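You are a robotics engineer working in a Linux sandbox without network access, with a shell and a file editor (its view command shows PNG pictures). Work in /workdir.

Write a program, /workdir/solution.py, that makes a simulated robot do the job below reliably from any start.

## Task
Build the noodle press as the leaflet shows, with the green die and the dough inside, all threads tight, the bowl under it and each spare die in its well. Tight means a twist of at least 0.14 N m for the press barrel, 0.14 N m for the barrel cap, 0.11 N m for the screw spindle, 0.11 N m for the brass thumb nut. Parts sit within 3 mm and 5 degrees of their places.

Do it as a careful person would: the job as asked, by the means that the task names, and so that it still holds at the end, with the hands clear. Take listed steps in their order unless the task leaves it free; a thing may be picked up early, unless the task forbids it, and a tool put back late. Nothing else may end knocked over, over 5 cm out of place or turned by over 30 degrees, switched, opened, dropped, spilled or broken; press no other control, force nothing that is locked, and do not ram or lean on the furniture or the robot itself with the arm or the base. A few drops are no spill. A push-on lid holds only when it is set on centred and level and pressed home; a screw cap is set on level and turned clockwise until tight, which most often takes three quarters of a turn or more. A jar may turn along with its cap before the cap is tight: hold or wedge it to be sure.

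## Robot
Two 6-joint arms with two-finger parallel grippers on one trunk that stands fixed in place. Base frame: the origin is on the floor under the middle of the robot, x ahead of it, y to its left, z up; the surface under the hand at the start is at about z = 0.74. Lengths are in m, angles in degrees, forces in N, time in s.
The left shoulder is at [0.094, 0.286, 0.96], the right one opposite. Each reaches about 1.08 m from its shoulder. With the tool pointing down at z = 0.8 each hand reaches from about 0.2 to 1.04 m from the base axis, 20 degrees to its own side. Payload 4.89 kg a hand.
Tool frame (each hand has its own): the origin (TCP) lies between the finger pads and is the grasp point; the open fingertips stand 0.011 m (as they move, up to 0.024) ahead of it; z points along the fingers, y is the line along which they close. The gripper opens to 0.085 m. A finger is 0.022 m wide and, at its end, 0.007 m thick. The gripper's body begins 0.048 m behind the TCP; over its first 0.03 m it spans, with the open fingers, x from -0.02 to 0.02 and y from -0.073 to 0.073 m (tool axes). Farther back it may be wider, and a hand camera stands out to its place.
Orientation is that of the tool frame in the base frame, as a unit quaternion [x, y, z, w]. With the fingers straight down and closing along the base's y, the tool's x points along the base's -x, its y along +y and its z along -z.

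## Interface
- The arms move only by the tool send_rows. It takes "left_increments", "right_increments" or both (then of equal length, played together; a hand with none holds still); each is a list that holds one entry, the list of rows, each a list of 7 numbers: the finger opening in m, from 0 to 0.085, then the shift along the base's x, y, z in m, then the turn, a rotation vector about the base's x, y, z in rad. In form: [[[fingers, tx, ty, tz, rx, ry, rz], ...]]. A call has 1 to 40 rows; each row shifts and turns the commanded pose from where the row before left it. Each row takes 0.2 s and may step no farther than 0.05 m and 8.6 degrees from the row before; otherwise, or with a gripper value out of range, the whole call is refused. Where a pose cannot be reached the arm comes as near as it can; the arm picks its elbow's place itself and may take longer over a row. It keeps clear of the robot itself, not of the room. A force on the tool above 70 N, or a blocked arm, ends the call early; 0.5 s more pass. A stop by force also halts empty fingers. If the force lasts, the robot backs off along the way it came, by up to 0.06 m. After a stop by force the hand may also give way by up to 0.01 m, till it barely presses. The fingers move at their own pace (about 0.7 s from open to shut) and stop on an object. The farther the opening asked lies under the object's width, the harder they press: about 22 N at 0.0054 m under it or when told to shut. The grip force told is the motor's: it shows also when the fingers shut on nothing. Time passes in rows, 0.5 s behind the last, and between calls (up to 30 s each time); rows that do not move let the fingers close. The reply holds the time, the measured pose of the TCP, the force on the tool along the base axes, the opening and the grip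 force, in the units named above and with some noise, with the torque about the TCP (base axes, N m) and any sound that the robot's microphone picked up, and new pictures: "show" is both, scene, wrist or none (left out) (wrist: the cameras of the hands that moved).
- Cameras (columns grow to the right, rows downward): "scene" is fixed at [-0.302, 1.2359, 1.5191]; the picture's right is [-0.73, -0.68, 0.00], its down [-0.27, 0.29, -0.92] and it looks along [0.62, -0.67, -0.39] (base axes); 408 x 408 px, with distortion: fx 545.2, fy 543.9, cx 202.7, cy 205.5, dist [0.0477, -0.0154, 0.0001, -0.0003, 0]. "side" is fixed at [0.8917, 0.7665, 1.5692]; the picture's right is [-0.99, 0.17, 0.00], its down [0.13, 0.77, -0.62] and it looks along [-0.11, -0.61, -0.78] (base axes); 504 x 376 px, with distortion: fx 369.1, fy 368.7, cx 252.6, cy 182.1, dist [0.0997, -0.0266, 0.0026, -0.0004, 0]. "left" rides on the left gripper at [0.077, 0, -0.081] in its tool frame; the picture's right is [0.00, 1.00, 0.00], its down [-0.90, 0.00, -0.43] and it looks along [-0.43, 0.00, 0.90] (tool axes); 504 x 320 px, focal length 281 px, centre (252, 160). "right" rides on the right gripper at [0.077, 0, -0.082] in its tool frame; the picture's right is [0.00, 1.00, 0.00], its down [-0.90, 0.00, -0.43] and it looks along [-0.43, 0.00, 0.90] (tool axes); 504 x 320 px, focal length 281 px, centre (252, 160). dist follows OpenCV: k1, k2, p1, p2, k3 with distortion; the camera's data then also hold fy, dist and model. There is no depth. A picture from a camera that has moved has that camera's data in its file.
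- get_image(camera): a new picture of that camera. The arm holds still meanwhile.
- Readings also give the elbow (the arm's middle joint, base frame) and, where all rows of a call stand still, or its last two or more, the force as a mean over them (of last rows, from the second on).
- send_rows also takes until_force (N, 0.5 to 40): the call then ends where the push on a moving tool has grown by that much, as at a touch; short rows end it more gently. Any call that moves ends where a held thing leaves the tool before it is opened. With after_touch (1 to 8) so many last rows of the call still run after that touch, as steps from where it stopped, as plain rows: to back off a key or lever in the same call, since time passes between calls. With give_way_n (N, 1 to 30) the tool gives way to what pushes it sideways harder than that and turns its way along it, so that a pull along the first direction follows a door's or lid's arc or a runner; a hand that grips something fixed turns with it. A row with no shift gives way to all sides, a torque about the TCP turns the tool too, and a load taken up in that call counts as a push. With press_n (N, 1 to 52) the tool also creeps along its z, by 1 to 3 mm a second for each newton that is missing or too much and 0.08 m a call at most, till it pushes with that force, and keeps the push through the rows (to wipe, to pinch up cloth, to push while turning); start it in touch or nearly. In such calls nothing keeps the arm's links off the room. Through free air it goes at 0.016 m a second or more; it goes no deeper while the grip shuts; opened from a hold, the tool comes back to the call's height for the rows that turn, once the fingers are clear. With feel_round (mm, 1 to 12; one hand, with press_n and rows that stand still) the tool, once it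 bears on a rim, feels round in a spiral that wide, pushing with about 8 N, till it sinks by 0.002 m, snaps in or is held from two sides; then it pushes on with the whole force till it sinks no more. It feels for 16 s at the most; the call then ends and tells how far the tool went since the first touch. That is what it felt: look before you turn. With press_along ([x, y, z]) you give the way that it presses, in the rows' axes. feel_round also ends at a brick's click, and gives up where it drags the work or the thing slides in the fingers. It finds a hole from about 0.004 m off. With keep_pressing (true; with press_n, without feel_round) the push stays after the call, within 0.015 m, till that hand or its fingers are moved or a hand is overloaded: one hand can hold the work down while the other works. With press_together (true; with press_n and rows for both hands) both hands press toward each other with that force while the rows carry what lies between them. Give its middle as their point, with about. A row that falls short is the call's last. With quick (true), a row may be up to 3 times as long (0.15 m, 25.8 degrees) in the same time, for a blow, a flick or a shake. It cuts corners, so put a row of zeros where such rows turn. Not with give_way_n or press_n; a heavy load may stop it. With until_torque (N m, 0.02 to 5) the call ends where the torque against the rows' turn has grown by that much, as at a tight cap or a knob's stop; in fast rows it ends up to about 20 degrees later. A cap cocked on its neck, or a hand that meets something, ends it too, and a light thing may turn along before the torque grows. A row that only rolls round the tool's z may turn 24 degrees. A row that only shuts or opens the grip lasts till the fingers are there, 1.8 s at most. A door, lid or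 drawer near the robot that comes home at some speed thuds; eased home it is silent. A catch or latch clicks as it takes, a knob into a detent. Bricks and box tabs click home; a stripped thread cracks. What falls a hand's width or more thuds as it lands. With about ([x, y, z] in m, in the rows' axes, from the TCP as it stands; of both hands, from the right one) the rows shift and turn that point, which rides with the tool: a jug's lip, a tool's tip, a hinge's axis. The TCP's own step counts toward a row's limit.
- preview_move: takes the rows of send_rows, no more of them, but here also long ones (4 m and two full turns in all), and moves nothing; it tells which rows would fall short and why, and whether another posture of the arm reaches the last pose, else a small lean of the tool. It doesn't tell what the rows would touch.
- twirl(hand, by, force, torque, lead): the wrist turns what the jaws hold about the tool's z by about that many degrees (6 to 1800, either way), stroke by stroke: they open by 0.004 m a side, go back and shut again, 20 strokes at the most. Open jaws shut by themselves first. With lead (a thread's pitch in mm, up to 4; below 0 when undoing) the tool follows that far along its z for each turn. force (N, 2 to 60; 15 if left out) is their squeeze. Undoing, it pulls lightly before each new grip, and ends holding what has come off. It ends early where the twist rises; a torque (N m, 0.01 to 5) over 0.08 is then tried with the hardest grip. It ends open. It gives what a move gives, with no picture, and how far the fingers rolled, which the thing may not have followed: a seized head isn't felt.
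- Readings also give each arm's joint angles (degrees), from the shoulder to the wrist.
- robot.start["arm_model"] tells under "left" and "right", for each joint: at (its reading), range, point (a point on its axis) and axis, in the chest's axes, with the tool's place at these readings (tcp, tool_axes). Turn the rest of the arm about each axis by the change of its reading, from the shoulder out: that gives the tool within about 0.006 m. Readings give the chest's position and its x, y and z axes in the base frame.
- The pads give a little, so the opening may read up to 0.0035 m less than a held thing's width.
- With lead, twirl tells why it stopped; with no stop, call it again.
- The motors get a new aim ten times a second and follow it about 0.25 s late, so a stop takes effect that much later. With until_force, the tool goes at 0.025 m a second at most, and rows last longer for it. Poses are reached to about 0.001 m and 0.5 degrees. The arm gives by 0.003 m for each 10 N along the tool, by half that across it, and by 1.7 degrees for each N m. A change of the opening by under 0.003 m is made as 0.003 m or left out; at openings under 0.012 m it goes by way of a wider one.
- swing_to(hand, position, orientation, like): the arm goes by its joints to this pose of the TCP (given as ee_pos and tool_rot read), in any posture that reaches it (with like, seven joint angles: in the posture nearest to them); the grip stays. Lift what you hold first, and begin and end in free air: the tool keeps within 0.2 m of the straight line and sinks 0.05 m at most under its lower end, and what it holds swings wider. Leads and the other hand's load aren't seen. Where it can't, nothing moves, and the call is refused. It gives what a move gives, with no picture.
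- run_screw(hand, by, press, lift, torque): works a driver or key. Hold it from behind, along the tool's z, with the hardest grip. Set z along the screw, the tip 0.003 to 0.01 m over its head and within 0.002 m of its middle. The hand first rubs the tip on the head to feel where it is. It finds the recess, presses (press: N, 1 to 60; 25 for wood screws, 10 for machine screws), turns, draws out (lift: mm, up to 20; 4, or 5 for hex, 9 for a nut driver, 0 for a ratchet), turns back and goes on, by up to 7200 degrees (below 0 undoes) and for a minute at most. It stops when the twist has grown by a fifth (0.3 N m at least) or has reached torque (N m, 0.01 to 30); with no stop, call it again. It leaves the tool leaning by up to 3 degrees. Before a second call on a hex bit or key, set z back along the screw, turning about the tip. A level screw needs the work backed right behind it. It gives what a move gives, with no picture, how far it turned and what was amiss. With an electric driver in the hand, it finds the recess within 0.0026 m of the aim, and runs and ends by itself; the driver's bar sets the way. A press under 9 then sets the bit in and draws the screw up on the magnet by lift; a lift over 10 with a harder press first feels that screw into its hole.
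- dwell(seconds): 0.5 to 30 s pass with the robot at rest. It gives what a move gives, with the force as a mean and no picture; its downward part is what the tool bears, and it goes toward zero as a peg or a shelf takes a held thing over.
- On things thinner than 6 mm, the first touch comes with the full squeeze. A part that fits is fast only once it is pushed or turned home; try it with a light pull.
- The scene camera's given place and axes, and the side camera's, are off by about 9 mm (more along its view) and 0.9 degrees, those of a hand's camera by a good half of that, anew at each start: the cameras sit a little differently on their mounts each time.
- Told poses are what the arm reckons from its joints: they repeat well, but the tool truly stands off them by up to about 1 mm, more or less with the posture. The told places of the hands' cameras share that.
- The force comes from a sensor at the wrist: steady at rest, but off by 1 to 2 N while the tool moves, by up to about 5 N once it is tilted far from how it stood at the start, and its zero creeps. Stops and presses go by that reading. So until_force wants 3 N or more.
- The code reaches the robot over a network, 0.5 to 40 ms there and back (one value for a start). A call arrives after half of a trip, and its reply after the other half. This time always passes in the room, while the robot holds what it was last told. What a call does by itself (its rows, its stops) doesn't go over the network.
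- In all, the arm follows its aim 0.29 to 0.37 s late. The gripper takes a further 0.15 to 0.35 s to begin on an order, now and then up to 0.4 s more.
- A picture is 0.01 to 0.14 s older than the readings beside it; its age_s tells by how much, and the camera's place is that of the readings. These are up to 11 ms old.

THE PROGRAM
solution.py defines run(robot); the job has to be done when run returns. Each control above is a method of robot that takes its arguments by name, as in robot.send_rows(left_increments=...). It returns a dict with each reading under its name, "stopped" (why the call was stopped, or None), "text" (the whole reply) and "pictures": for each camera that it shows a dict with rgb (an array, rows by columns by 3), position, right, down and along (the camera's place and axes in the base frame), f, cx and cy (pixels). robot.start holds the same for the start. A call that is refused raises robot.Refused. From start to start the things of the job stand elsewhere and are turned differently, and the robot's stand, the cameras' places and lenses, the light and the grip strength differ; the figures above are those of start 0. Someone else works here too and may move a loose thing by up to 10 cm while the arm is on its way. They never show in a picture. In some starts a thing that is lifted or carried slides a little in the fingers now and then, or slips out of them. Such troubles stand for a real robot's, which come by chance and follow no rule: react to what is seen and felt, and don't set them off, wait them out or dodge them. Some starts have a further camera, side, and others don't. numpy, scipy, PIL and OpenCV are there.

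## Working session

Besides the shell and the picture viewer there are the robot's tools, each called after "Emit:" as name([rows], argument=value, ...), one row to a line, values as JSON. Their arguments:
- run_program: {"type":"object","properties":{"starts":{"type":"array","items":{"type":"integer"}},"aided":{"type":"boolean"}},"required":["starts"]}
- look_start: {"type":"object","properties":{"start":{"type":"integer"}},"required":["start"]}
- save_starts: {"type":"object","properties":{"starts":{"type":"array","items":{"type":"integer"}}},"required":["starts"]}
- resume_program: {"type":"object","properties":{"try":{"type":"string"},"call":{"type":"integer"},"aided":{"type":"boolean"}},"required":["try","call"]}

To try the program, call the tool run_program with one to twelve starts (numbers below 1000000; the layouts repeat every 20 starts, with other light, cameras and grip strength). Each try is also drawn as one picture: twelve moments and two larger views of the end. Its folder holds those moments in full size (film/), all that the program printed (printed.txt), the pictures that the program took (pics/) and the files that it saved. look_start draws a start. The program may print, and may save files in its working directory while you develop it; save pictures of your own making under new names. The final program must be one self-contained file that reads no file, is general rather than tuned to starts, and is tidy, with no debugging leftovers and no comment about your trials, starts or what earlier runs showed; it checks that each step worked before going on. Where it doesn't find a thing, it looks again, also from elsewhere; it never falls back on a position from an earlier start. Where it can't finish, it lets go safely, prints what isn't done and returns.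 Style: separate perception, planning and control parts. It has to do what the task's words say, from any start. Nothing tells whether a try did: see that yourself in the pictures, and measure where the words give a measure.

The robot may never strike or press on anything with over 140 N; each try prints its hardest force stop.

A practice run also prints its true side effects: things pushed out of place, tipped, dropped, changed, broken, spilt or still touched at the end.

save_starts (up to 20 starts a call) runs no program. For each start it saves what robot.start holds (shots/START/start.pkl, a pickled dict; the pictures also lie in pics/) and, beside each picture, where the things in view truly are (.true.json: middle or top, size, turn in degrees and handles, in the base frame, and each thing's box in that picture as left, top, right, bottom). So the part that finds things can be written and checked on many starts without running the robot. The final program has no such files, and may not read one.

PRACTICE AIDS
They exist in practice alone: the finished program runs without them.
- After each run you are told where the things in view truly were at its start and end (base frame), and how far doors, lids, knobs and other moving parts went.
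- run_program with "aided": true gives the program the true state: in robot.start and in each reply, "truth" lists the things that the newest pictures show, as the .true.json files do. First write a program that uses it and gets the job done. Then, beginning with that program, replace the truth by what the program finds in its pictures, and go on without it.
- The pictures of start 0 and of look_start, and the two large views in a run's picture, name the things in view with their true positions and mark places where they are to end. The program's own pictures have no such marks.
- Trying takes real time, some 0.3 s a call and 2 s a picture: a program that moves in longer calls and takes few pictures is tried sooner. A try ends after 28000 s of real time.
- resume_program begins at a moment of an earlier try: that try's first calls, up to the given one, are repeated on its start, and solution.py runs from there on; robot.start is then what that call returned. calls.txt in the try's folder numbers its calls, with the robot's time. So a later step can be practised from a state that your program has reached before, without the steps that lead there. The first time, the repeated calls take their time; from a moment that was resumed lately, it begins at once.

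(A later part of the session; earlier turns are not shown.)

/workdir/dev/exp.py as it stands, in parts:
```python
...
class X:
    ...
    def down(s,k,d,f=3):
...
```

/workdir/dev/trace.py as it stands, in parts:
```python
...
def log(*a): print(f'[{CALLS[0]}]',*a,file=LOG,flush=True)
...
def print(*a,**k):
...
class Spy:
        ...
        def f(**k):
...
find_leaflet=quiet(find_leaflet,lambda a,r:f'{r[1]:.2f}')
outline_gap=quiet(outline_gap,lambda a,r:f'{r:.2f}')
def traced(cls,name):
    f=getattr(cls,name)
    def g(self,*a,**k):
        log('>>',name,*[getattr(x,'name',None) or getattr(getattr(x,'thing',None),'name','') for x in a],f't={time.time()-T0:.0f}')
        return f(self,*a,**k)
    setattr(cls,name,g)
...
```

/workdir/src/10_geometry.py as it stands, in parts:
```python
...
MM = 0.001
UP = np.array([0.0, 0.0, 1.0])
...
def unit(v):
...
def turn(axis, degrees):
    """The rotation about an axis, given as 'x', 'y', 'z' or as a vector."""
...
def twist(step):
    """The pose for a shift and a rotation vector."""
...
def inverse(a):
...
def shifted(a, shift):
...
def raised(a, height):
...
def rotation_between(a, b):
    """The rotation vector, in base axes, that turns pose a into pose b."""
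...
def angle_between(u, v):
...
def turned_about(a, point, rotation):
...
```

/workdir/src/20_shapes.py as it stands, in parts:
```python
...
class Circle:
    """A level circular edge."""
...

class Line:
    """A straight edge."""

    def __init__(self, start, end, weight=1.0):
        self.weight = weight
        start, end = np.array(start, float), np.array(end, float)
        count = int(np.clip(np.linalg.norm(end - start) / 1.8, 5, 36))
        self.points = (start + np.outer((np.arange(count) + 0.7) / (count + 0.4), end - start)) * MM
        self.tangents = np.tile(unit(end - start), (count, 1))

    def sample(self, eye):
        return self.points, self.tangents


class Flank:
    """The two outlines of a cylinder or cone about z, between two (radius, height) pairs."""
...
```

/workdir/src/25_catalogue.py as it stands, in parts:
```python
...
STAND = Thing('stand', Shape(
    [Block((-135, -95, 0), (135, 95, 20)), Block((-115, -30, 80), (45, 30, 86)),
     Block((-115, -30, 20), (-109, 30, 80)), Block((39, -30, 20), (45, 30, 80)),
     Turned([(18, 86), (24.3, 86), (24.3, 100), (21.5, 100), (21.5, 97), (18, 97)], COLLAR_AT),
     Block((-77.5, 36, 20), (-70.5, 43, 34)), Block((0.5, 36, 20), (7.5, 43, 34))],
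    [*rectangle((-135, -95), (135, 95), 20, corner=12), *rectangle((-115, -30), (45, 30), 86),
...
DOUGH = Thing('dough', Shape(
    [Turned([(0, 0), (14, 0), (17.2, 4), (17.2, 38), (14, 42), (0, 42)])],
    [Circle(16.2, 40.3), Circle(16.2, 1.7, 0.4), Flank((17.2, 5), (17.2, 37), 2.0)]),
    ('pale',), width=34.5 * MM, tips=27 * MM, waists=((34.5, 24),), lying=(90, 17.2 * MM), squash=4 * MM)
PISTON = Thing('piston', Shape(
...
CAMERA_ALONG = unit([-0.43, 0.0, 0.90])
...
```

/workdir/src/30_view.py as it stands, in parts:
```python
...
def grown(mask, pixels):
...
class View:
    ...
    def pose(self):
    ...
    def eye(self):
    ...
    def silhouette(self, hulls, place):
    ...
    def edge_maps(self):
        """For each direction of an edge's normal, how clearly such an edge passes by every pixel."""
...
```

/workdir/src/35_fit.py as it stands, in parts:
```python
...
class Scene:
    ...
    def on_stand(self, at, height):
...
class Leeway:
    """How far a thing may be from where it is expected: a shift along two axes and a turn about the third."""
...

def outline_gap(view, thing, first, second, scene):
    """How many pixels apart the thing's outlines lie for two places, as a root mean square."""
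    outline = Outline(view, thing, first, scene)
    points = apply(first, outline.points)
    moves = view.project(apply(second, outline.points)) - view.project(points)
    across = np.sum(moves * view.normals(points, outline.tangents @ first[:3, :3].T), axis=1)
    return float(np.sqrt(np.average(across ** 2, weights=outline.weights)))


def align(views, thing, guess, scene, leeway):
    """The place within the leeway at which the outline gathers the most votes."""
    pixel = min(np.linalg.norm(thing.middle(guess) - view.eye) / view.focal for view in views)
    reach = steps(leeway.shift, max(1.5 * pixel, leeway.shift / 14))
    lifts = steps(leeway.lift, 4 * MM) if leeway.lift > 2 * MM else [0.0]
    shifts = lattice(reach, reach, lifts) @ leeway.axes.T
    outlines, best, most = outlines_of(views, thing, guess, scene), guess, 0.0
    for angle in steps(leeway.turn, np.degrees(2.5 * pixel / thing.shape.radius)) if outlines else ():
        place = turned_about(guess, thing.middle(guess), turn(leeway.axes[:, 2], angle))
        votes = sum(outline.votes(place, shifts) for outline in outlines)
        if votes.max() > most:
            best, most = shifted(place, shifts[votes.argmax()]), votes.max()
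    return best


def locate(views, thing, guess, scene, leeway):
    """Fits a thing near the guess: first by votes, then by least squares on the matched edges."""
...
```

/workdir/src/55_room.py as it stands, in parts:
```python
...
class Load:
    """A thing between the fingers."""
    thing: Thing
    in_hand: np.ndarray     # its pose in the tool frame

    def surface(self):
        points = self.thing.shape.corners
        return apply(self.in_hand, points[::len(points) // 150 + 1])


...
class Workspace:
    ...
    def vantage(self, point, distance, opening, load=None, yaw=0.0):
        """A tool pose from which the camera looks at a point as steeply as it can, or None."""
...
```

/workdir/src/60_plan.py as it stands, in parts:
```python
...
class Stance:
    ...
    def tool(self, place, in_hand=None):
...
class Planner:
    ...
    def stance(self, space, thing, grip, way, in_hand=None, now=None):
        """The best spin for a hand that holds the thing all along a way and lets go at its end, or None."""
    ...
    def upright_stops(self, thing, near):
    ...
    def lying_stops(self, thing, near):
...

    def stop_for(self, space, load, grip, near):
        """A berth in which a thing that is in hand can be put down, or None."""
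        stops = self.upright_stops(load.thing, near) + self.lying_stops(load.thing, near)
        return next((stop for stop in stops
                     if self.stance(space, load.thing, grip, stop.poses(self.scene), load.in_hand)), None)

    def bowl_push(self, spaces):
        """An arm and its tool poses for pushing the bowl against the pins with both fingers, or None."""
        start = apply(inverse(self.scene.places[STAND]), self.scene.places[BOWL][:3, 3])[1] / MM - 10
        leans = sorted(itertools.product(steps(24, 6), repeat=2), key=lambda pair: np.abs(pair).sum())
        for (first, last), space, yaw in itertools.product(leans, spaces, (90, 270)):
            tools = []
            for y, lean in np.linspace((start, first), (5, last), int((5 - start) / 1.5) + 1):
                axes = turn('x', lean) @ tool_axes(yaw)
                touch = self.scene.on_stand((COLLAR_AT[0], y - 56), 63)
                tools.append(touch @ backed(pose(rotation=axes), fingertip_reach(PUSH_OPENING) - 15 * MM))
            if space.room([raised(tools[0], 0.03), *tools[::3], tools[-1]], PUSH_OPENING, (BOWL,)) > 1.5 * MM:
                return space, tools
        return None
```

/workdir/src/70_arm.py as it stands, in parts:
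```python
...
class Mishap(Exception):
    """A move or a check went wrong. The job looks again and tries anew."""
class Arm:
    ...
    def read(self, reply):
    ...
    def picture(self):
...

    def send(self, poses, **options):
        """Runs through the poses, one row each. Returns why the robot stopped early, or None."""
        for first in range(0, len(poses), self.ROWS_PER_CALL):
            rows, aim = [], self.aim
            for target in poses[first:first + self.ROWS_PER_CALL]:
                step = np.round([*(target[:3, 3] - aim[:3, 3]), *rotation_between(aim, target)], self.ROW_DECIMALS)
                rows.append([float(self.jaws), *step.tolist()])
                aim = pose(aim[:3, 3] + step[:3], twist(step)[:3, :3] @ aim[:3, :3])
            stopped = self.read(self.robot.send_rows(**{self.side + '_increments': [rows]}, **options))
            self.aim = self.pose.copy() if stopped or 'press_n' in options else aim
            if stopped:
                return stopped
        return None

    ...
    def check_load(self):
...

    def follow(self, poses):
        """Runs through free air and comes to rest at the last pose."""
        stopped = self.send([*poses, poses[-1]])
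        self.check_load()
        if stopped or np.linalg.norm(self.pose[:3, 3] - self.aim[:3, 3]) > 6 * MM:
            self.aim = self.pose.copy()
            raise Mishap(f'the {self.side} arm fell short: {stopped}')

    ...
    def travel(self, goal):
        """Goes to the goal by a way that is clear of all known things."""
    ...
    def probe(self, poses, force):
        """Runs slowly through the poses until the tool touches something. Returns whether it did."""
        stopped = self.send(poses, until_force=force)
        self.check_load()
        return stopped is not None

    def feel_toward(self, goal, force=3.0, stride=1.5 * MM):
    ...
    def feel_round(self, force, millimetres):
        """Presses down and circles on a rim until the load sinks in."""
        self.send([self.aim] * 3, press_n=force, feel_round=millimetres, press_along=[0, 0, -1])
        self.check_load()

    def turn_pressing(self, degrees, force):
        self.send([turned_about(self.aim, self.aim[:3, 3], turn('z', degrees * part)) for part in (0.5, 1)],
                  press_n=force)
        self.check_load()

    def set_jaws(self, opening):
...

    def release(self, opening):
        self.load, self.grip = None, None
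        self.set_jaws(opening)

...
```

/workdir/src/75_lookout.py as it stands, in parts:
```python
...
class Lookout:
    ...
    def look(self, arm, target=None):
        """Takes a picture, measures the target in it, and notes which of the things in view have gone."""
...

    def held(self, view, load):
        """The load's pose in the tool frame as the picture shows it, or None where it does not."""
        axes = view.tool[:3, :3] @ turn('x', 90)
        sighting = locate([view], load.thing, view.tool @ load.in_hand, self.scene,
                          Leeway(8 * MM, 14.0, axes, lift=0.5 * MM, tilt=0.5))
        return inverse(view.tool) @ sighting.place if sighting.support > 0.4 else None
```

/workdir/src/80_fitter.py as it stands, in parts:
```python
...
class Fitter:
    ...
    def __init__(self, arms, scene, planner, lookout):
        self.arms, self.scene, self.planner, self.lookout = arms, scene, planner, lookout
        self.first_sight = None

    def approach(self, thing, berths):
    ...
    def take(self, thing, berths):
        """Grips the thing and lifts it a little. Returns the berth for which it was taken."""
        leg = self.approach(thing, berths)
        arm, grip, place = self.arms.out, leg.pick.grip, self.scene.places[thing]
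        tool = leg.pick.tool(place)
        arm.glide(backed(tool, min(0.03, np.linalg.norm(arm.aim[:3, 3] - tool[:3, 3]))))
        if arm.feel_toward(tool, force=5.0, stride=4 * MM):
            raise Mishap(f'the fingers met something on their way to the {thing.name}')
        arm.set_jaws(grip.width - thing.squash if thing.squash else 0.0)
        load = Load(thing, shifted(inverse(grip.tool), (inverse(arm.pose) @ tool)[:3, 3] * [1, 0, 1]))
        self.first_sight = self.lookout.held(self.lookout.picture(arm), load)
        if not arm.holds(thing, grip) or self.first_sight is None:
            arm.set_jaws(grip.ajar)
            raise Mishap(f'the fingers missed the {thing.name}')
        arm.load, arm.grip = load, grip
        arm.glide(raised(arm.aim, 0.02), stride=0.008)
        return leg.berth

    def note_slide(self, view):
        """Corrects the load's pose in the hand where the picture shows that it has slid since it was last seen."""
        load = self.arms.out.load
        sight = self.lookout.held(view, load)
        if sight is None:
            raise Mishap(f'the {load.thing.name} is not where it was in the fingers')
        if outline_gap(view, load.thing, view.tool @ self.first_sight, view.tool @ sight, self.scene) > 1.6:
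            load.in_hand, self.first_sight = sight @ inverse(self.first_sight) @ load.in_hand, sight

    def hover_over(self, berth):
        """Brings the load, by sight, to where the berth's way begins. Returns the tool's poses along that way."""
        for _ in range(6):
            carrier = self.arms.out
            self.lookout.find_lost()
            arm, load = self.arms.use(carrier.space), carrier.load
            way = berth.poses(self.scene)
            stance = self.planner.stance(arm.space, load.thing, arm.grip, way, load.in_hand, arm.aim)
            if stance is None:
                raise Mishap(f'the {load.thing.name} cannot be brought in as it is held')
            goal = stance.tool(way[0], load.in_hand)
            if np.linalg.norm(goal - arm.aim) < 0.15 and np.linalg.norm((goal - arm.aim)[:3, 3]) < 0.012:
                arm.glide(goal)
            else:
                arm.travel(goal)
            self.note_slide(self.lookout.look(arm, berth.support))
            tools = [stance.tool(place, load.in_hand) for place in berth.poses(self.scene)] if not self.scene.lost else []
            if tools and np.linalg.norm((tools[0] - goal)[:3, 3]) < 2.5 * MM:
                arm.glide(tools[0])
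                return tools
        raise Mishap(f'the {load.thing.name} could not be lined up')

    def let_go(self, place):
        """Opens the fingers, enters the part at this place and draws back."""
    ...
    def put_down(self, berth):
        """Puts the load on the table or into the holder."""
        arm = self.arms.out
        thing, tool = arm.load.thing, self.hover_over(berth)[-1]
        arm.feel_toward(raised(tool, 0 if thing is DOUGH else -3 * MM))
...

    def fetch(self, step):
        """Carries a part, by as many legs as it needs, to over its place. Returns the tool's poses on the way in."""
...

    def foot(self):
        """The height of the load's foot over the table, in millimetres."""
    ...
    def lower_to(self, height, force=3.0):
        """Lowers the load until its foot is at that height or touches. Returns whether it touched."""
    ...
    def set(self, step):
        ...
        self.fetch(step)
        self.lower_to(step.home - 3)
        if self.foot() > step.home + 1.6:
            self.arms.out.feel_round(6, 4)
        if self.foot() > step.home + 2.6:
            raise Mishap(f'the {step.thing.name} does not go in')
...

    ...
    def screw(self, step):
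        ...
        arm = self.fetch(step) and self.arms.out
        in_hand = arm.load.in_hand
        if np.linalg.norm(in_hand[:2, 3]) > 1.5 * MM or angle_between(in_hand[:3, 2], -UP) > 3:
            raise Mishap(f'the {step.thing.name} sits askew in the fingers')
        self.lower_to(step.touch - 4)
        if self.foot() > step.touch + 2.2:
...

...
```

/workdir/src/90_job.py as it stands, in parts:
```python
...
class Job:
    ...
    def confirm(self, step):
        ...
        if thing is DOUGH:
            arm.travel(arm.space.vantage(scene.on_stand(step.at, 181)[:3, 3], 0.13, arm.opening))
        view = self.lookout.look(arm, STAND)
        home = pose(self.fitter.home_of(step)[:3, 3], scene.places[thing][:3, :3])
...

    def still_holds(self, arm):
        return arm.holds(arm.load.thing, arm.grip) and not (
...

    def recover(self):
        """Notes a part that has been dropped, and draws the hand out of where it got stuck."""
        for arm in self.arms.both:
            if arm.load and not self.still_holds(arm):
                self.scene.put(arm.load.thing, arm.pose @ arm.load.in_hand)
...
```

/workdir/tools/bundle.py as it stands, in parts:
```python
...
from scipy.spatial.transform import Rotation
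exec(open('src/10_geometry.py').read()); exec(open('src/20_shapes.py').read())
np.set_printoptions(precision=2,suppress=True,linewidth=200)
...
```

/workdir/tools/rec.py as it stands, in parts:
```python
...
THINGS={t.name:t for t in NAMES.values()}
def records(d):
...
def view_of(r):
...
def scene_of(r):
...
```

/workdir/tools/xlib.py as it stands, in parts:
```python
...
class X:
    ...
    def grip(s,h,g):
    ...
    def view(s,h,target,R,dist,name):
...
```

Emit:
run_program(starts=[124,125,110,129], aided=true)

```text
start 124: the program ran to its end; ended at 129 s after 76 calls; force stops 0; side effects: none; picture: runs/022_start124/film.png
truly, at the start (base frame, m): noodle press stand middle [0.717, -0.123, 0.79], turned 179.0 degrees; enamel bowl middle [0.485, 0.18, 0.762], turned 75.0 degrees; green noodle die middle [0.828, -0.39, 0.746], turned -63.0 degrees; white noodle die middle [0.716, -0.425, 0.746], turned 127.0 degrees; orange noodle die middle [0.63, -0.456, 0.746], turned -177.0 degrees; blue noodle die middle [0.522, -0.066, 0.746], turned -37.0 degrees; rice dough middle [0.49, 0.297, 0.761], turned -136.0 degrees; brass piston middle [0.708, 0.328, 0.754], turned -120.0 degrees; red hand wheel middle [0.438, -0.236, 0.746], turned -14.0 degrees; press barrel middle [0.785, 0.094, 0.767], turned -104.0 degrees; barrel cap middle [0.567, 0.047, 0.754], turned 57.0 degrees; screw spindle middle [0.766, -0.3, 0.752], turned -78.0 degrees; brass thumb nut middle [0.662, -0.319, 0.749], turned -30.0 degrees; spindle holder middle [0.585, -0.29, 0.755], turned -90.0 degrees; green saucer middle [0.72, 0.25, 0.743], turned -90.0 degrees
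truly, at the end (base frame, m): noodle press stand middle [0.717, -0.123, 0.79], turned 179.0 degrees; enamel bowl middle [0.485, 0.18, 0.762], turned 75.0 degrees; green noodle die middle [0.828, -0.39, 0.746], turned -63.0 degrees; white noodle die middle [0.716, -0.425, 0.746], turned 127.0 degrees; orange noodle die middle [0.63, -0.456, 0.746], turned -177.0 degrees; blue noodle die middle [0.522, -0.066, 0.746], turned -37.0 degrees; rice dough middle [0.489, 0.3, 0.761], turned -136.0 degrees; brass piston middle [0.708, 0.328, 0.754], turned -120.0 degrees; red hand wheel middle [0.438, -0.236, 0.746], turned -14.0 degrees; press barrel middle [0.785, 0.094, 0.767], turned -104.0 degrees; barrel cap middle [0.567, 0.047, 0.754], turned 57.0 degrees; screw spindle middle [0.766, -0.3, 0.752], turned -78.0 degrees; brass thumb nut middle [0.662, -0.319, 0.749], turned -30.0 degrees; green saucer middle [0.72, 0.25, 0.743], turned -90.0 degrees
lean 0 36.3>32.9/0.9 1.0 dz-0 | 35.7>33.1/1.3 1.0 dz-0 | 36.1>32.0/2.5 1.7 dz0 | 36.1>32.4/1.2 1.6 dz0 | 36.1>31.5/1.3 2.2 dz0 | 35.7>33.1/0.6 0.8 dz-0 | 36.1>31.5/2.0 1.3 dz0 | 36.3>32.9/1.4 0.5 dz0

start 125: the program crashed; ended at 32 s after 14 calls; force stops 0; side effects: none; picture: runs/022_start125/film.png
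truly, at the start (base frame, m): noodle press stand middle [0.762, 0.089, 0.79], turned -91.0 degrees; enamel bowl middle [0.522, 0.168, 0.762], turned -105.0 degrees; green noodle die middle [0.462, -0.242, 0.746], turned -166.0 degrees; white noodle die middle [0.869, -0.199, 0.746], turned 22.0 degrees; orange noodle die middle [0.781, -0.272, 0.746], turned -23.0 degrees; blue noodle die middle [0.682, -0.423, 0.746], turned -55.0 degrees; rice dough middle [0.926, 0.066, 0.761], turned -113.0 degrees; brass piston middle [0.694, 0.351, 0.754], turned -13.0 degrees; red hand wheel middle [0.567, 0.007, 0.746], turned -20.0 degrees; press barrel middle [0.779, 0.457, 0.767], turned -45.0 degrees; barrel cap middle [0.928, 0.251, 0.754], turned 18.0 degrees; screw spindle middle [0.792, -0.113, 0.752], turned -57.0 degrees; brass thumb nut middle [0.781, -0.2, 0.749], turned 15.0 degrees; spindle holder middle [0.635, -0.19, 0.755], turned -90.0 degrees; green saucer middle [0.77, 0.35, 0.743], turned -90.0 degrees
truly, at the end (base frame, m): noodle press stand middle [0.762, 0.089, 0.79], turned -91.0 degrees; enamel bowl middle [0.522, 0.168, 0.762], turned -105.0 degrees; green noodle die middle [0.462, -0.242, 0.746], turned -166.0 degrees; white noodle die middle [0.869, -0.199, 0.746], turned 22.0 degrees; orange noodle die middle [0.781, -0.272, 0.746], turned -23.0 degrees; blue noodle die middle [0.682, -0.423, 0.746], turned -55.0 degrees; rice dough middle [0.926, 0.065, 0.761], turned -113.0 degrees; brass piston middle [0.694, 0.351, 0.754], turned -13.0 degrees; red hand wheel middle [0.567, 0.007, 0.746], turned -20.0 degrees; press barrel middle [0.779, 0.457, 0.767], turned -45.0 degrees; barrel cap middle [0.928, 0.251, 0.754], turned 18.0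 degrees; screw spindle middle [0.792, -0.113, 0.752], turned -57.0 degrees; brass thumb nut middle [0.781, -0.2, 0.749], turned 15.0 degrees; leaflet middle [1.06, -0.188, 0.873], turned -91.0 degrees; green saucer middle [0.77, 0.35, 0.743], turned -90.0 degrees; spindle holder middle [0.635, -0.19, 0.755], turned -90.0 degrees
Traceback (most recent call last):
  File "solution.py", line 1971, in run
    arm.glide(tool,.01); arm.set_jaws(ask+3.4*MM); o1=arm.opening
    ~~~~~~~~~^^^^^^^^^^
  File "solution.py", line 1418, in glide
    self.follow(self.space.line(self.aim, goal, stride))
    ~~~~~~~~~~~^^^^^^^^^^^^^^^^^^^^^^^^^^^^^^^^^^^^^^^^^
  File "solution.py", line 1415, in follow
    raise Mishap(f'the {self.side} arm fell short: {stopped}')
<run_path>.Mishap: the left arm fell short: None

start 110: the program ran to its end; ended at 129 s after 78 calls; force stops 0; side effects: none; picture: runs/022_start110/film.png
truly, at the start (base frame, m): noodle press stand middle [0.694, 0.009, 0.79], turned -98.0 degrees; enamel bowl middle [0.448, 0.287, 0.762], turned 17.0 degrees; green noodle die middle [0.336, -0.277, 0.746], turned -178.0 degrees; white noodle die middle [0.538, -0.059, 0.746], turned -110.0 degrees; orange noodle die middle [0.678, -0.322, 0.746], turned 68.0 degrees; blue noodle die middle [0.405, -0.068, 0.746], turned 162.0 degrees; rice dough middle [0.64, 0.426, 0.761], turned -7.0 degrees; brass piston middle [0.508, 0.132, 0.754], turned 145.0 degrees; red hand wheel middle [0.531, -0.412, 0.746], turned 104.0 degrees; press barrel middle [0.613, 0.25, 0.767], turned 17.0 degrees; barrel cap middle [0.728, 0.215, 0.754], turned -61.0 degrees; screw spindle middle [0.532, 0.004, 0.752], turned 157.0 degrees; brass thumb nut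 middle [0.409, 0.071, 0.749], turned -80.0 degrees; spindle holder middle [0.535, -0.19, 0.755], turned -90.0 degrees; green saucer middle [0.67, 0.35, 0.743], turned -90.0 degrees; leaflet middle [0.944, -0.24, 0.873], turned -87.0 degrees
truly, at the end (base frame, m): noodle press stand middle [0.694, 0.009, 0.79], turned -98.0 degrees; enamel bowl middle [0.448, 0.287, 0.762], turned 17.0 degrees; green noodle die middle [0.336, -0.277, 0.746], turned -178.0 degrees; white noodle die middle [0.538, -0.059, 0.746], turned -110.0 degrees; orange noodle die middle [0.678, -0.322, 0.746], turned 68.0 degrees; blue noodle die middle [0.405, -0.068, 0.746], turned 162.0 degrees; rice dough middle [0.641, 0.426, 0.761], turned -10.0 degrees; brass piston middle [0.508, 0.132, 0.754], turned 145.0 degrees; red hand wheel middle [0.531, -0.412, 0.746], turned 104.0 degrees; press barrel middle [0.613, 0.25, 0.767], turned 17.0 degrees; barrel cap middle [0.728, 0.215, 0.754], turned -61.0 degrees; screw spindle middle [0.532, 0.004, 0.752], turned 157.0 degrees; brass thumb nut middle [0.409, 0.071, 0.749], turned -80.0 degrees; green saucer middle [0.67, 0.35, 0.743], turned -90.0 degrees
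lean 0 36.4>32.8/1.2 0.8 dz0 | 35.6>32.0/1.3 0.7 dz0 | 35.9>32.0/1.1 1.5 dz0 | 35.6>32.0/1.3 1.4 dz-1 | 35.6>32.8/1.4! 0.7 dz0 | 35.6>32.5/0.7! 1.2 dz0 | 36.4>32.8/0.6 1.0 dz0 | 35.6>33.3/0.5 0.7 dz0

start 129: the program ran to its end; ended at 129 s after 76 calls; force stops 0; side effects: none; picture: runs/022_start129/film.png
truly, at the start (base frame, m): noodle press stand middle [0.787, -0.122, 0.79], turned -91.0 degrees; enamel bowl middle [0.67, 0.22, 0.762], turned -90.0 degrees; green noodle die middle [0.702, -0.336, 0.746], turned -109.0 degrees; white noodle die middle [0.624, -0.315, 0.746], turned -101.0 degrees; orange noodle die middle [0.854, -0.35, 0.746], turned 85.0 degrees; blue noodle die middle [0.574, 0.032, 0.746], turned 90.0 degrees; rice dough middle [0.641, 0.037, 0.761], turned 17.0 degrees; brass piston middle [0.551, 0.304, 0.754], turned -173.0 degrees; red hand wheel middle [0.625, -0.457, 0.746], turned 55.0 degrees; press barrel middle [0.958, 0.085, 0.767], turned 145.0 degrees; barrel cap middle [0.551, 0.186, 0.754], turned 105.0 degrees; screw spindle middle [0.575, -0.112, 0.752], turned -28.0 degrees; brass thumb nut middle [0.648, -0.072, 0.749], turned 79.0 degrees; spindle holder middle [0.635, -0.24, 0.755], turned -90.0 degrees; green saucer middle [0.77, 0.3, 0.743], turned -90.0 degrees; leaflet middle [1.005, -0.276, 0.873], turned -93.0 degrees
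truly, at the end (base frame, m): noodle press stand middle [0.787, -0.122, 0.79], turned -91.0 degrees; enamel bowl middle [0.67, 0.22, 0.762], turned -90.0 degrees; green noodle die middle [0.702, -0.336, 0.746], turned -109.0 degrees; white noodle die middle [0.624, -0.315, 0.746], turned -101.0 degrees; orange noodle die middle [0.854, -0.35, 0.746], turned 85.0 degrees; blue noodle die middle [0.574, 0.032, 0.746], turned 90.0 degrees; rice dough middle [0.643, 0.038, 0.761], turned 17.0 degrees; brass piston middle [0.551, 0.304, 0.754], turned -173.0 degrees; red hand wheel middle [0.625, -0.457, 0.746], turned 55.0 degrees; press barrel middle [0.958, 0.085, 0.767], turned 145.0 degrees; barrel cap middle [0.551, 0.186, 0.754], turned 105.0 degrees; screw spindle middle [0.575, -0.112, 0.752], turned -28.0 degrees; brass thumb nut middle [0.648, -0.072, 0.749], turned 79.0 degrees; spindle holder middle [0.635, -0.24, 0.755], turned -90.0 degrees; green saucer middle [0.77, 0.3, 0.743], turned -90.0 degrees
lean 0 36.4>32.9/0.7 0.3 dz-0 | 35.7>32.5/1.1 1.0 dz-0 | 36.0>32.5/1.4 1.1 dz-1 | 36.0>32.9/0.4 0.9 dz-0 | 35.7>32.5/1.3 1.5 dz-0 | 36.0>32.9/1.0 0.9 dz0 | 35.7>32.5/1.3 1.5 dz-1 | 36.4>32.9/0.8 1.5 dz-0
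```

```bash
cd /workdir; cat > /tmp/a.py <<'E'
exec(open('/workdir/tools/rec.py').read())
def imprint(v,thing,in_hand):
    m=grown(v.silhouette(thing.shape.hulls,v.tool@in_hand),2)&v.free
    r,c=np.nonzero(m); return r,c,v.edge_maps[:,r,c].astype(np.float32)
def like(I,v,d):
    r,c,e=I; f=v.edge_maps[:,np.clip(r+d,0,319),c].astype(np.float32)
    e=e-e.mean(); f=f-f.mean(); return float((e*f).sum()/np.sqrt((e*e).sum()*(f*f).sum()+1))
res={}
for d in sorted(glob.glob('runs/020_*'))+['runs/017_start110']:
    R=records(d); I=None
    for i,r in enumerate(R):
        if not r['load']: I=None; continue
        th=THINGS[r['load'][0]]
        if I is None:
            if 'runs/017' in d and R[i-1]['opening']>r['opening']+.003: continue
            v0=view_of(R[i-1]); I=imprint(v0,th,r['load'][1]); n=0
        n+=1
        if n>3: continue
        v=view_of(r); L=np.array([like(I,v,k) for k in range(-12,13)])
        neg=like(I,view_of(R[max(i-n-1,0)]),0)
        res.setdefault(th.name,[]).append((L[12],np.argmax(L)-12,L[[9,15]].max(),L[[6,18]].max(),neg))
for k,v in res.items():
    v=np.array(v); print(k,len(v),'L0',np.percentile(v[:,0],[0,20,50]).round(2),'argmax',np.abs(v[:,1]).max(),'L3',np.percentile(v[:,2],[50,100]).round(2),'ratio3',(v[:,2]/v[:,0]).max().round(2),'L6',v[:,3].max().round(2),'neg',v[:,4].max().round(2))
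E
python3 /tmp/a.py
```

```text
orange die 14 L0 [0.77 0.81 0.83] argmax 0.0 L3 [0.36 0.42] ratio3 0.49 L6 0.19 neg 0.02
blue die 9 L0 [0.83 0.84 0.89] argmax 0.0 L3 [0.38 0.42] ratio3 0.48 L6 0.22 neg 0.07
white die 10 L0 [0.78 0.85 0.89] argmax 0.0 L3 [0.32 0.39] ratio3 0.44 L6 0.18 neg -0.01
bowl 7 L0 [0.77 0.77 0.8 ] argmax 1.0 L3 [0.73 0.77] ratio3 0.94 L6 0.66 neg 0.05
green die 8 L0 [0.81 0.85 0.87] argmax 0.0 L3 [0.28 0.31] ratio3 0.39 L6 0.16 neg 0.04
barrel 18 L0 [0.39 0.44 0.76] argmax 0.0 L3 [0.61 0.72] ratio3 0.83 L6 0.53 neg 0.16
dough 29 L0 [0.61 0.64 0.71] argmax 2.0 L3 [0.57 0.68] ratio3 1.05 L6 0.46 neg 0.14
```

```bash
cd /workdir && grep -h "PRINT    confirm" runs/020*/log.txt runs/017*/log.txt | sed 's/.*confirm //' | sort | awk '{printf "%s; ",$0} NR%4==0{print ""}'; echo; python3 tools/brief.py runs/020_start127/log.txt 140 153 | cut -c1-160;  python3 tools/brief.py runs/020_start129/log.txt 176 200 | cut -c1-160
```

```text
barrel [ 0.1  0.4 -0.8] 0.77 0.98; barrel [ 0.2  0.2 -0.2] 0.77 0.98; barrel [ 0.2 -0.1 -0.9] 0.76 0.98; barrel [ 0.3  0.3 -0.7] 0.71 0.99; 
barrel [-0.1 -0.  -0.5] 0.74 0.98; blue die [ 0.4 -0.5 -0. ] 0.78 0.84; blue die [ 0.9 -0.1  0. ] 0.78 0.85; blue die [-0.1 -0.1  0. ] 0.79 0.85; 
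blue die [-0.1 -0.9  0. ] 0.84 0.84; blue die [-0.7  0.7  0. ] 0.8 0.85; blue die [1.  0.9 0. ] 0.71 0.85; bowl [ 0.6 -0.1  0. ] 0.76 0.43; 
bowl [ 1.4 -0.   0. ] 0.9 0.43; bowl [-0.  -1.8  0. ] 0.87 0.43; bowl [0.1 1.3 0. ] 0.91 0.45; bowl [0.7 0.1 0. ] 0.71 0.39; 
bowl [1.2 0.1 0. ] 0.89 0.4; green die [ 0.   0.8 -0. ] 0.73 0.93; green die [ 0.1 -0.9 -0. ] 0.76 0.93; green die [ 0.2 -0.4  0. ] 0.68 0.97; 
green die [ 1.   0.3 -0. ] 0.75 0.96; green die [-0.1  0.4  0. ] 0.61 0.94; green die [-0.1  0.5 -0. ] 0.77 0.91; orange die [ 0.  -1.5  0. ] 0.81 0.84; 
orange die [ 0.3 -0.6  0. ] 0.78 0.84; orange die [-0.6 -0.7 -0. ] 0.75 0.84; orange die [-1.1 -0.2  0. ] 0.82 0.84; orange die [-1.1 -0.5  0. ] 0.75 0.84; 
orange die [-1.4 -0.3  0. ] 0.82 0.85; orange die [0.2 0.4 0. ] 0.86 0.94; white die [-0.2 -0.   0. ] 0.74 0.85; white die [-0.4 -1.4  0. ] 0.77 0.84; 
white die [-0.6 -0.3  0. ] 0.74 0.84; white die [-0.9  0.3  0. ] 0.75 0.85; white die [-1.2  0.5  0. ] 0.79 0.84; white die [-1.8 -0.2  0. ] 0.74 0.84; 

[140] locate barrel sup 0.61 seen 1.00 moved [ 0.1 0.8 -0. ] 0.5° err[-0.3 -1.8 -0. ] tilt 97/97
[141] left {} 6 [911.9 357.7 68.7] F [-0.6 -0.7 0.6] open 56.0 0.0
[142] left {'uf': 5.0} 10 [908.5 358. 39. ] F [-0.1 -1. 0.2] open 56.0 0.1
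[143] left {} 5 [908.6 358.3 39.3] F [ 0.3 -0.7 0.1] open 44.2 38.3
[144] locate barrel sup 0.53 seen 0.76 moved [ 2.5 0.3 -5.7] 1.7° err[ 2.3 -0.8 -5.8] tilt 95/97
[145] left {} 6 [908.2 358.2 59.1] F [-0.6 -0.9 -3. ] open 44.2 38.9
[145] >> put_down t=357
[145] >> hover_over t=357
[146] left {} 36 [653.6 362.8 64.6] F [-0.9 -0.6 -3.2] open 44.2 38.1
[147] locate barrel sup 0.51 seen 0.74 moved [ 0.5 -0.7 -1. ] 0.4° err[-0.2 -1.2 -1.4] tilt 96/97
[147] outline_gap 5.17
[148] left {} 4 [651.3 362.2 59.9] F [-0.4 -0.2 -3.4] open 44.2 38.3
[149] locate barrel sup 0.48 seen 0.74 moved [-2.7 -1.2 -5. ] 2.0° err[ 0.1 -1.5 -0.7] tilt 94/96
[149] outline_gap 0.63
[150] left {} 2 [651.2 362.2 59.9] F [-0.3 -0.2 -3. ] open 44.2 38.9
[151] left {'uf': 3.0} 21 [650.7 362.4 38.8] F [-0.5 -0.4 -2.3] open 44.2 39.2 stopped in row 18 : TOUCH
[151] PRINT barrel: the barrel met something before it was down
[151] >> recover t=374
[152] left {} 5 [651.2 362.7 58.9] F [-0.7 -0.7 -4.2] open 44.2 38.9
[152] >> put_down t=376
[152] >> hover_over t=376
[153] left {} 14 [612.6 422.1 59.6] F [-0.8 -0.3 -3.1] open 44.2 38.1
 File "solution.py", line 2007, in run
 try: _run(Spy(robot))
 ~~~~^^^^^^^^^^^^
 File "solution.py", line 1938, in run
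 job.finish()
 ~~~~~~~~~~^^
 File "solution.py", line 1928, in finish
 self.free_hands()
 ~~~~~~~~~~~~~~~^^
 File "solution.py", line 1925, in free_hands
 self.fitter.put_down(stop)
 ~~~~~~~~~~~~~~~~~~~~^^^^^^
 File "solution.py", line 1994, in g
 return f(self,*a,**k)
 File "solution.py", line 1739, in put_down
 raise Mishap(f'the {thing.name} met something before it was down')
<run_path>.Mishap: the barrel met something before it was down

[176] locate dough sup 0.69 seen 1.00 moved [ 0.5 -0.7 0. ] 0.0° err[ 0.5 -1.1 -0.2] tilt 0/0
[177] right {} 5 [641.9 36.7 80.7] F [ 1.1 -0.1 1.4] open 45.5 0.0
[178] right {'uf': 5.0} 10 [641.8 36.6 50.4] F [1. 0. 1.1] open 45.5 0.1
[179] right {} 5 [641.8 36.6 50.6] F [ 1. -0.2 2. ] open 31.5 2.4
[180] locate dough sup 0.61 seen 0.53 moved [ 3.7 1.8 -3.3] 7.2° err[ 3.8 1.1 -3.4] tilt 7/0
[181] right {} 6 [642.3 37. 70.6] F [ 1. -0.4 0.1] open 31.5 1.2
[181] >> hover_over t=537
[182] right {} 22 [787.4 -87. 245.3] F [ 0.8 -0.2 1.2] open 31.5 2.0
[183] locate stand sup 0.71 seen 0.51 moved [ 1.4 0.3 -0. ] 0.0° err[-0. -1.1 0. ] tilt 0/0
[183] locate dough sup 0.48 seen 0.90 moved [-6.6 -4.3 -8.2] 10.1° err[-6.7 -5.6 -7.7] tilt 10/0
[183] outline_gap 24.84
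[184] right {} 10 [800.8 -79.7 249.6] F [ 1. -0.1 0.8] open 31.5 1.8
[185] locate stand sup 0.71 seen 0.50 moved [-0.3 -0. -0. ] 0.0° err[-0.3 -1.1 0. ] tilt 0/0
[185] locate dough sup 0.44 seen 1.00 moved [-7.6 -3.9 -7.1] 3.9° err[-18.4 -10.7 -11.8] tilt 4/3
[185] outline_gap 20.00
[186] right {} 4 [809.7 -75.1 255. ] F [ 0.6 -0.5 0.1] open 31.5 1.8
[187] locate stand sup 0.74 seen 0.45 moved [ 0.3 0. -0. ] 0.0° err[-0.1 -1.1 0. ] tilt 0/0
[187] locate dough sup 0.31 seen 1.00 moved [-6.9 -3.9 -9.4] 7.7° err[-29.2 -16.4 -18.7] tilt 8/1
[187] PRINT dough: the dough is not where it was in the fingers
[187] >> recover t=552
[188] locate dough sup 0.31 seen 1.00 moved [-7.1 -4. -8.8] 7.7° err[-29.4 -16.5 -18.1] tilt 8/1
[189] right {} 5 [809.7 -75.1 255.1] F [ 0.6 -0.4 0.4] open 45.1 0.1
[190] right {} 9 [809.5 -76.1 314.2] F [ 1.2 -0.3 0.6] open 45.1 0.0
[190] >> take dough t=556
[190] >> find dough t=556
[191] right {} 16 [779. -52.8 254.5] F [ 0.8 -0.9 1.2] open 45.1 0.1
[192] search dough score 0.79 [936.7 3.8 740. ] err[-0.3 -1.2 0. ] tilt 0/0
[193] right {} 20 [ 350. -548.8 301.3] F [1.5 0.5 1. ] open 45.1 0.0
[194] left {} 27 [918. 8.2 95.2] F [ 0.6 -1.1 -0.3] open 46.5 0.1
[195] locate dough sup 0.65 seen 1.00 moved [-1.5 0.1 0. ] 0.0° err[-1.8 -1.1 0. ] tilt 0/0
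[196] left {} 5 [924.2 5.7 65.8] F [ 0.3 -1. -0.1] open 46.5 0.1
[197] left {'uf': 5.0} 10 [931.8 4.5 37.2] F [ 0.2 -0.8 -0.3] open 46.5 0.0
[198] left {} 5 [931.7 4.5 37.7] F [-0.1 -0.7 0.6] open 31.5 1.9
[199] locate dough sup 0.31 seen 0.24 moved [ 3. -0.9 -1.8] 5.0° err[ 1.1 -1.3 -1.7] tilt 5/0
[200] left {} 5 [931.7 4.5 37.7] F [ 0.1 -0.6 -0.3] open 46.5 0.0
[200] PRINT dough: the fingers missed the dough
[200] >> recover t=584
```

```bash
cd /workdir && python3 - <<'E'
def sub(p,old,new,cnt=1):
    s=open(p).read(); assert old in s,(p,old); open(p,'w').write(s.replace(old,new,cnt))
def cut(p,a,b,new=''):
    s=open(p).read(); i=s.index(a); j=s.index(b,i) if b else len(s); open(p,'w').write(s[:i]+new+s[j:])
# shapes
sub('src/20_shapes.py','class Line:','''class Brow(Circle):
    """A rounded rim, which shows an edge only on its far side."""

    def sample(self, eye):
        far = self.points[:, :2] @ unit(eye[:2]) < 0
        return self.points[far], self.tangents[far]


class Line:''')
sub('src/25_catalogue.py',"[Circle(16.2, 40.3), Circle(16.2, 1.7, 0.4), Flank((17.2, 5), (17.2, 37), 2.0)]),","[Brow(16.2, 40.3, 1.5), Circle(16.2, 1.7, 0.4), Flank((17.2, 5), (17.2, 37))]),")
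sub('src/25_catalogue.py',"squash=4 * MM","squash=2 * MM")
# imprint
cut('src/35_fit.py','def outline_gap','def align')
s=open('src/30_view.py').read().rstrip('\n')
s+='''


class Imprint:
    """The edges of a held thing as the hand's camera showed them when the fingers had shut on it."""
    REACH = 40

    def __init__(self, view, thing, place):
        self.rows, self.columns = np.nonzero(grown(view.silhouette(thing.shape.hulls, place), 2) & view.free)
        self.pattern = self.sample(view, 0)

    def sample(self, view, shift):
        edges = view.edge_maps[:, np.clip(self.rows + shift, 0, view.size[1] - 1), self.columns].ravel()
        return unit(edges - edges.mean())

    def slide(self, view):
        """By how many pixels the thing has slid since then, or None where the picture no longer shows it."""
        likeness = [self.pattern @ self.sample(view, shift) for shift in range(-self.REACH, self.REACH + 1)]
        return abs(int(np.argmax(likeness)) - self.REACH) if max(likeness) > 0.28 else None


'''
open('src/30_view.py','w').write(s)
sub('src/55_room.py','''    in_hand: np.ndarray     # its pose in the tool frame
''','''    in_hand: np.ndarray     # its pose in the tool frame
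    imprint: Imprint = None
    was_lying: bool = False
    slid: bool = False
    refusals: int = 0       # how often putting it down has failed
''')
cut('src/60_plan.py','    def stop_for','    def bowl_push','''    def stop_for(self, space, load, grip, near):
        """A berth in which a thing that is in hand can be put down as it was found, or None."""
        uprights, lyings = self.upright_stops(load.thing, near), self.lying_stops(load.thing, near)
        stops = [stop for stop in (lyings + uprights if load.was_lying else uprights + lyings)
                 if self.stance(space, load.thing, grip, stop.poses(self.scene), load.in_hand)]
        return stops[3 * load.refusals % len(stops)] if stops else None

''')
cut('src/75_lookout.py','\n    def held(',None,'\n\n')
# arm
cut('src/70_arm.py','    def send(','    def follow(','''    def rows_to(self, poses):
        """The rows that lead through the poses, each with the commanded pose that it ends in."""
        aim = self.aim
        for target in poses:
            shift, rotation = target[:3, 3] - aim[:3, 3], rotation_between(aim, target)
            count = int(max(np.linalg.norm(shift) / 0.049, np.linalg.norm(rotation) / np.radians(8.5))) + 1
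            step = np.round(np.r_[shift, rotation] / count, self.ROW_DECIMALS)
            for _ in range(count):
                aim = pose(aim[:3, 3] + step[:3], twist(step)[:3, :3] @ aim[:3, :3])
                yield [float(self.jaws), *step.tolist()], aim

    def send(self, poses, **options):
        """Runs through the poses. Returns why the robot stopped early, or None."""
        plan = list(self.rows_to(poses))
        for first in range(0, len(plan), self.ROWS_PER_CALL):
            rows, aims = zip(*plan[first:first + self.ROWS_PER_CALL])
            stopped = self.read(self.robot.send_rows(**{self.side + '_increments': [list(rows)]}, **options))
            self.aim = self.pose.copy() if stopped or 'press_n' in options else aims[-1]
            if stopped:
                return stopped
        return None

    def carry(self, poses, **options):
        """Like send, but minds the load. A soft one may lose touch for a moment and still be held."""
        for _ in range(4):
            stopped = self.send(poses, **options)
            alarm = bool(stopped) and 'left the tool' in stopped
            if self.load and (alarm or not self.load.thing.squash) and not self.holds(self.load, self.grip):
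                raise Mishap(f'the {self.load.thing.name} left the fingers')
            if not alarm:
                return stopped
            poses = poses[int(np.argmin([np.linalg.norm((tool - self.pose) * [1, 1, 1, 5]) for tool in poses])):]
        raise Mishap(f'the {self.side} hand keeps losing touch')

    def holds(self, load, grip):
        """Whether the fingers are on the load. Of a soft one only a picture tells that."""
        if load.thing.squash:
            return load.imprint.slide(self.picture()) is not None
        return abs(self.opening - grip.width) < 2.4 * MM and self.squeeze > 3

''')
sub('src/70_arm.py','''        stopped = self.send([*poses, poses[-1]])
        self.check_load()
''','''        stopped = self.carry([*poses, poses[-1]])
''')
sub('src/70_arm.py',"fell short: {stopped}')","fell short' + (f': {stopped}' if stopped else ''))")
sub('src/70_arm.py','''        stopped = self.send(poses, until_force=force)
        self.check_load()
        return stopped is not None
''','''        return self.carry(poses, until_force=force) is not None
''')
sub('src/70_arm.py','''        self.send([self.aim] * 3, press_n=force, feel_round=millimetres, press_along=[0, 0, -1])
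        self.check_load()
''','''        self.carry([self.aim] * 3, press_n=force, feel_round=millimetres, press_along=[0, 0, -1])
''')
sub('src/70_arm.py','''        self.send([turned_about(self.aim, self.aim[:3, 3], turn('z', degrees * part)) for part in (0.5, 1)],
                  press_n=force)
        self.check_load()
''','''        self.carry([turned_about(self.aim, self.aim[:3, 3], turn('z', degrees * part)) for part in (0.5, 1)],
                   press_n=force)
''')
sub('src/70_arm.py','''    def release(''','''    def shut_on(self, thing, width):
        """Grips firmly or, a soft thing, by a last small step that keeps the fingers from striking it."""
        for opening in (width - thing.squash + 3.4 * MM, width - thing.squash) if thing.squash else (0.0,):
            self.set_jaws(opening)

    def release(''')
# fitter
sub('src/80_fitter.py',"        self.first_sight = None\n","")
cut('src/80_fitter.py',"        arm.set_jaws(grip.width - thing.squash","        arm.load, arm.grip = load, grip",'''        arm.shut_on(thing, grip.width)
        in_hand = shifted(inverse(grip.tool), (inverse(arm.pose) @ tool)[:3, 3] * [1, 0, 1])
        load = Load(thing, in_hand, Imprint(self.lookout.picture(arm), thing, arm.pose @ in_hand), place[2, 2] < 0.5)
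        if not thing.squash and not arm.holds(load, grip):
            arm.set_jaws(grip.ajar)
            raise Mishap(f'the fingers missed the {thing.name}')
''')
cut('src/80_fitter.py',"    def note_slide","    def hover_over",'''    def check_hold(self, view, berth):
        """Compares the load with its imprint. One that has slid is fit only for being put down."""
        load = self.arms.out.load
        slide = load.imprint.slide(view)
        if slide is None and load.thing.squash:
            raise Mishap(f'the {load.thing.name} left the fingers')
        if not load.slid and (slide is None or slide >= (6 if load.thing.squash else 3)):
            load.slid = True
            if berth.support:
                raise Mishap(f'the {load.thing.name} slid in the fingers')

''')
sub('src/80_fitter.py',"self.note_slide(self.lookout.look(arm, berth.support))","self.check_hold(self.lookout.look(arm, berth.support), berth)")
cut('src/80_fitter.py',"        thing, tool = arm.load.thing, self.hover_over(berth)[-1]","    def fetch",'''        load, tool = arm.load, self.hover_over(berth)[-1]
        load.refusals += 1
        lowest = tool[2, 3] - (0.01 if load.slid else 0.0 if load.thing.squash else 3 * MM)
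        arm.feel_toward(raised(tool, lowest - tool[2, 3]))
        if berth.support and arm.pose[2, 3] > tool[2, 3] + 0.015:
            arm.feel_round(5, 4)
            arm.feel_toward(raised(arm.aim, lowest - arm.aim[2, 3]))
        if arm.pose[2, 3] > tool[2, 3] + (0.015 if load.slid else 5 * MM):
            raise Mishap(f'the {load.thing.name} met something before it was down')
        self.let_go(shifted(berth.poses(self.scene)[-1], (arm.pose - tool)[:3, 3] * [1, 1, 0]))

''')
sub('src/80_fitter.py','''        self.lower_to(step.home - 3)
        if self.foot() > step.home + 1.6:
            self.arms.out.feel_round(6, 4)
        if self.foot() > step.home + 2.6:''','''        if self.lower_to(step.home - 4) and self.foot() > step.home + 1.6:
            self.arms.out.feel_round(6, 4)
        if abs(self.foot() - step.home) > 2.6:''')
cut('src/80_fitter.py',"        if np.linalg.norm(in_hand[:2, 3]) > 1.5","        self.lower_to(step.touch - 4)")
sub('src/80_fitter.py',"        in_hand = arm.load.in_hand\n","")
# job
cut('src/90_job.py',"    def still_holds","    def recover")
sub('src/90_job.py',"not self.still_holds(arm)","not arm.holds(arm.load, arm.grip)")
sub('src/90_job.py',"""            arm.travel(arm.space.vantage(scene.on_stand(step.at, 181)[:3, 3], 0.13, arm.opening))
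""","""            tool = arm.space.vantage(scene.on_stand(step.at, 181)[:3, 3], 0.13, arm.opening)
            print('   vantage', tool is not None and round(angle_between(tool[:3, :3] @ CAMERA_ALONG, -UP)))
            self.lookout.look(arm, STAND)
            if tool is not None:
                arm.travel(tool)
""")
cut('dev/trace.py','outline_gap=','def traced','''_slide=Imprint.slide
def slide(self,view):
    r=_slide(self,view); log('   imprint',r,f'L0 {self.pattern@self.sample(view,0):.2f}'); return r
Imprint.slide=slide
''')
E
python3 build.py dev/trace.py && cat > /tmp/a.py <<'E'
exec(open('/workdir/tools/rec.py').read())
for d in ('020_start120','020_start124','020_start125','020_start129'):
    R=records(f'runs/{d}'); out=[]
    for r in R:
        if 'dough' in r['truth'] and not r['load'] and r['opening']>.04 and np.linalg.norm(np.array(r['truth']['dough']['centre'])-r['tool'][:3,3])<.11 and r['truth']['dough']['tilt']<5 and r['truth']['dough']['centre'][2]<.77:
            t=pose(np.array(r['truth']['dough']['centre'])-[0,0,.021]); s=locate([view_of(r)],DOUGH,shifted(t,[.002,-.002,0]),scene_of(r),Leeway(.006))
            out.append(f"{r['call']}:{s.support:.2f}{np.round((s.place-t)[:2,3]*1e3,1)}")
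    print(d,*out)
E
python3 /tmp/a.py
```

```text
020_start120 235:0.71[-0.5  0.7] 239:0.75[ 0.3 -0.3] 263:0.79[-0.3  0.1] 286:0.75[-0.7  0.9] 305:0.77[-0.7  0.8] 324:0.76[-0.4 -0.2]
020_start124 187:0.71[ 1.3 -0.1] 195:0.74[ 0.5 -0.7] 213:0.73[ 0.8 -0.3] 221:0.75[ 0.6 -0.2] 230:0.51[-0.6  0.6] 234:0.52[-0.8  0.9] 238:0.52[-1.   0.8] 242:0.51[-0.7  0.6] 246:0.53[-0.8  0.5] 251:0.50[-0.8  0.8] 255:0.53[-0.6  1. ]
020_start125 186:0.73[0.4 0.8] 200:0.53[-0.3  2.3] 202:0.57[-0.2  2.5] 220:0.57[-0.7  2.1] 222:0.60[-0.4  2.3] 238:0.53[-0.1  3. ] 242:0.53[-0.1  3. ] 246:0.52[-0.3  3.1] 248:0.57[-0.4  3.1] 279:0.50[0. 2.] 281:0.57[-0.1  2.2]
020_start129 74:0.73[ 0.3 -1.1] 78:0.58[-4.1 -3.3] 176:0.81[ 0.6 -1.1] 195:0.78[-1.6 -1.2] 203:0.75[-1.9 -1.2] 211:0.76[-0.9 -1.4] 220:0.66[-1.5 -1.4] 228:0.66[-1.4 -0.9] 236:0.66[-2.  -1.3]
```

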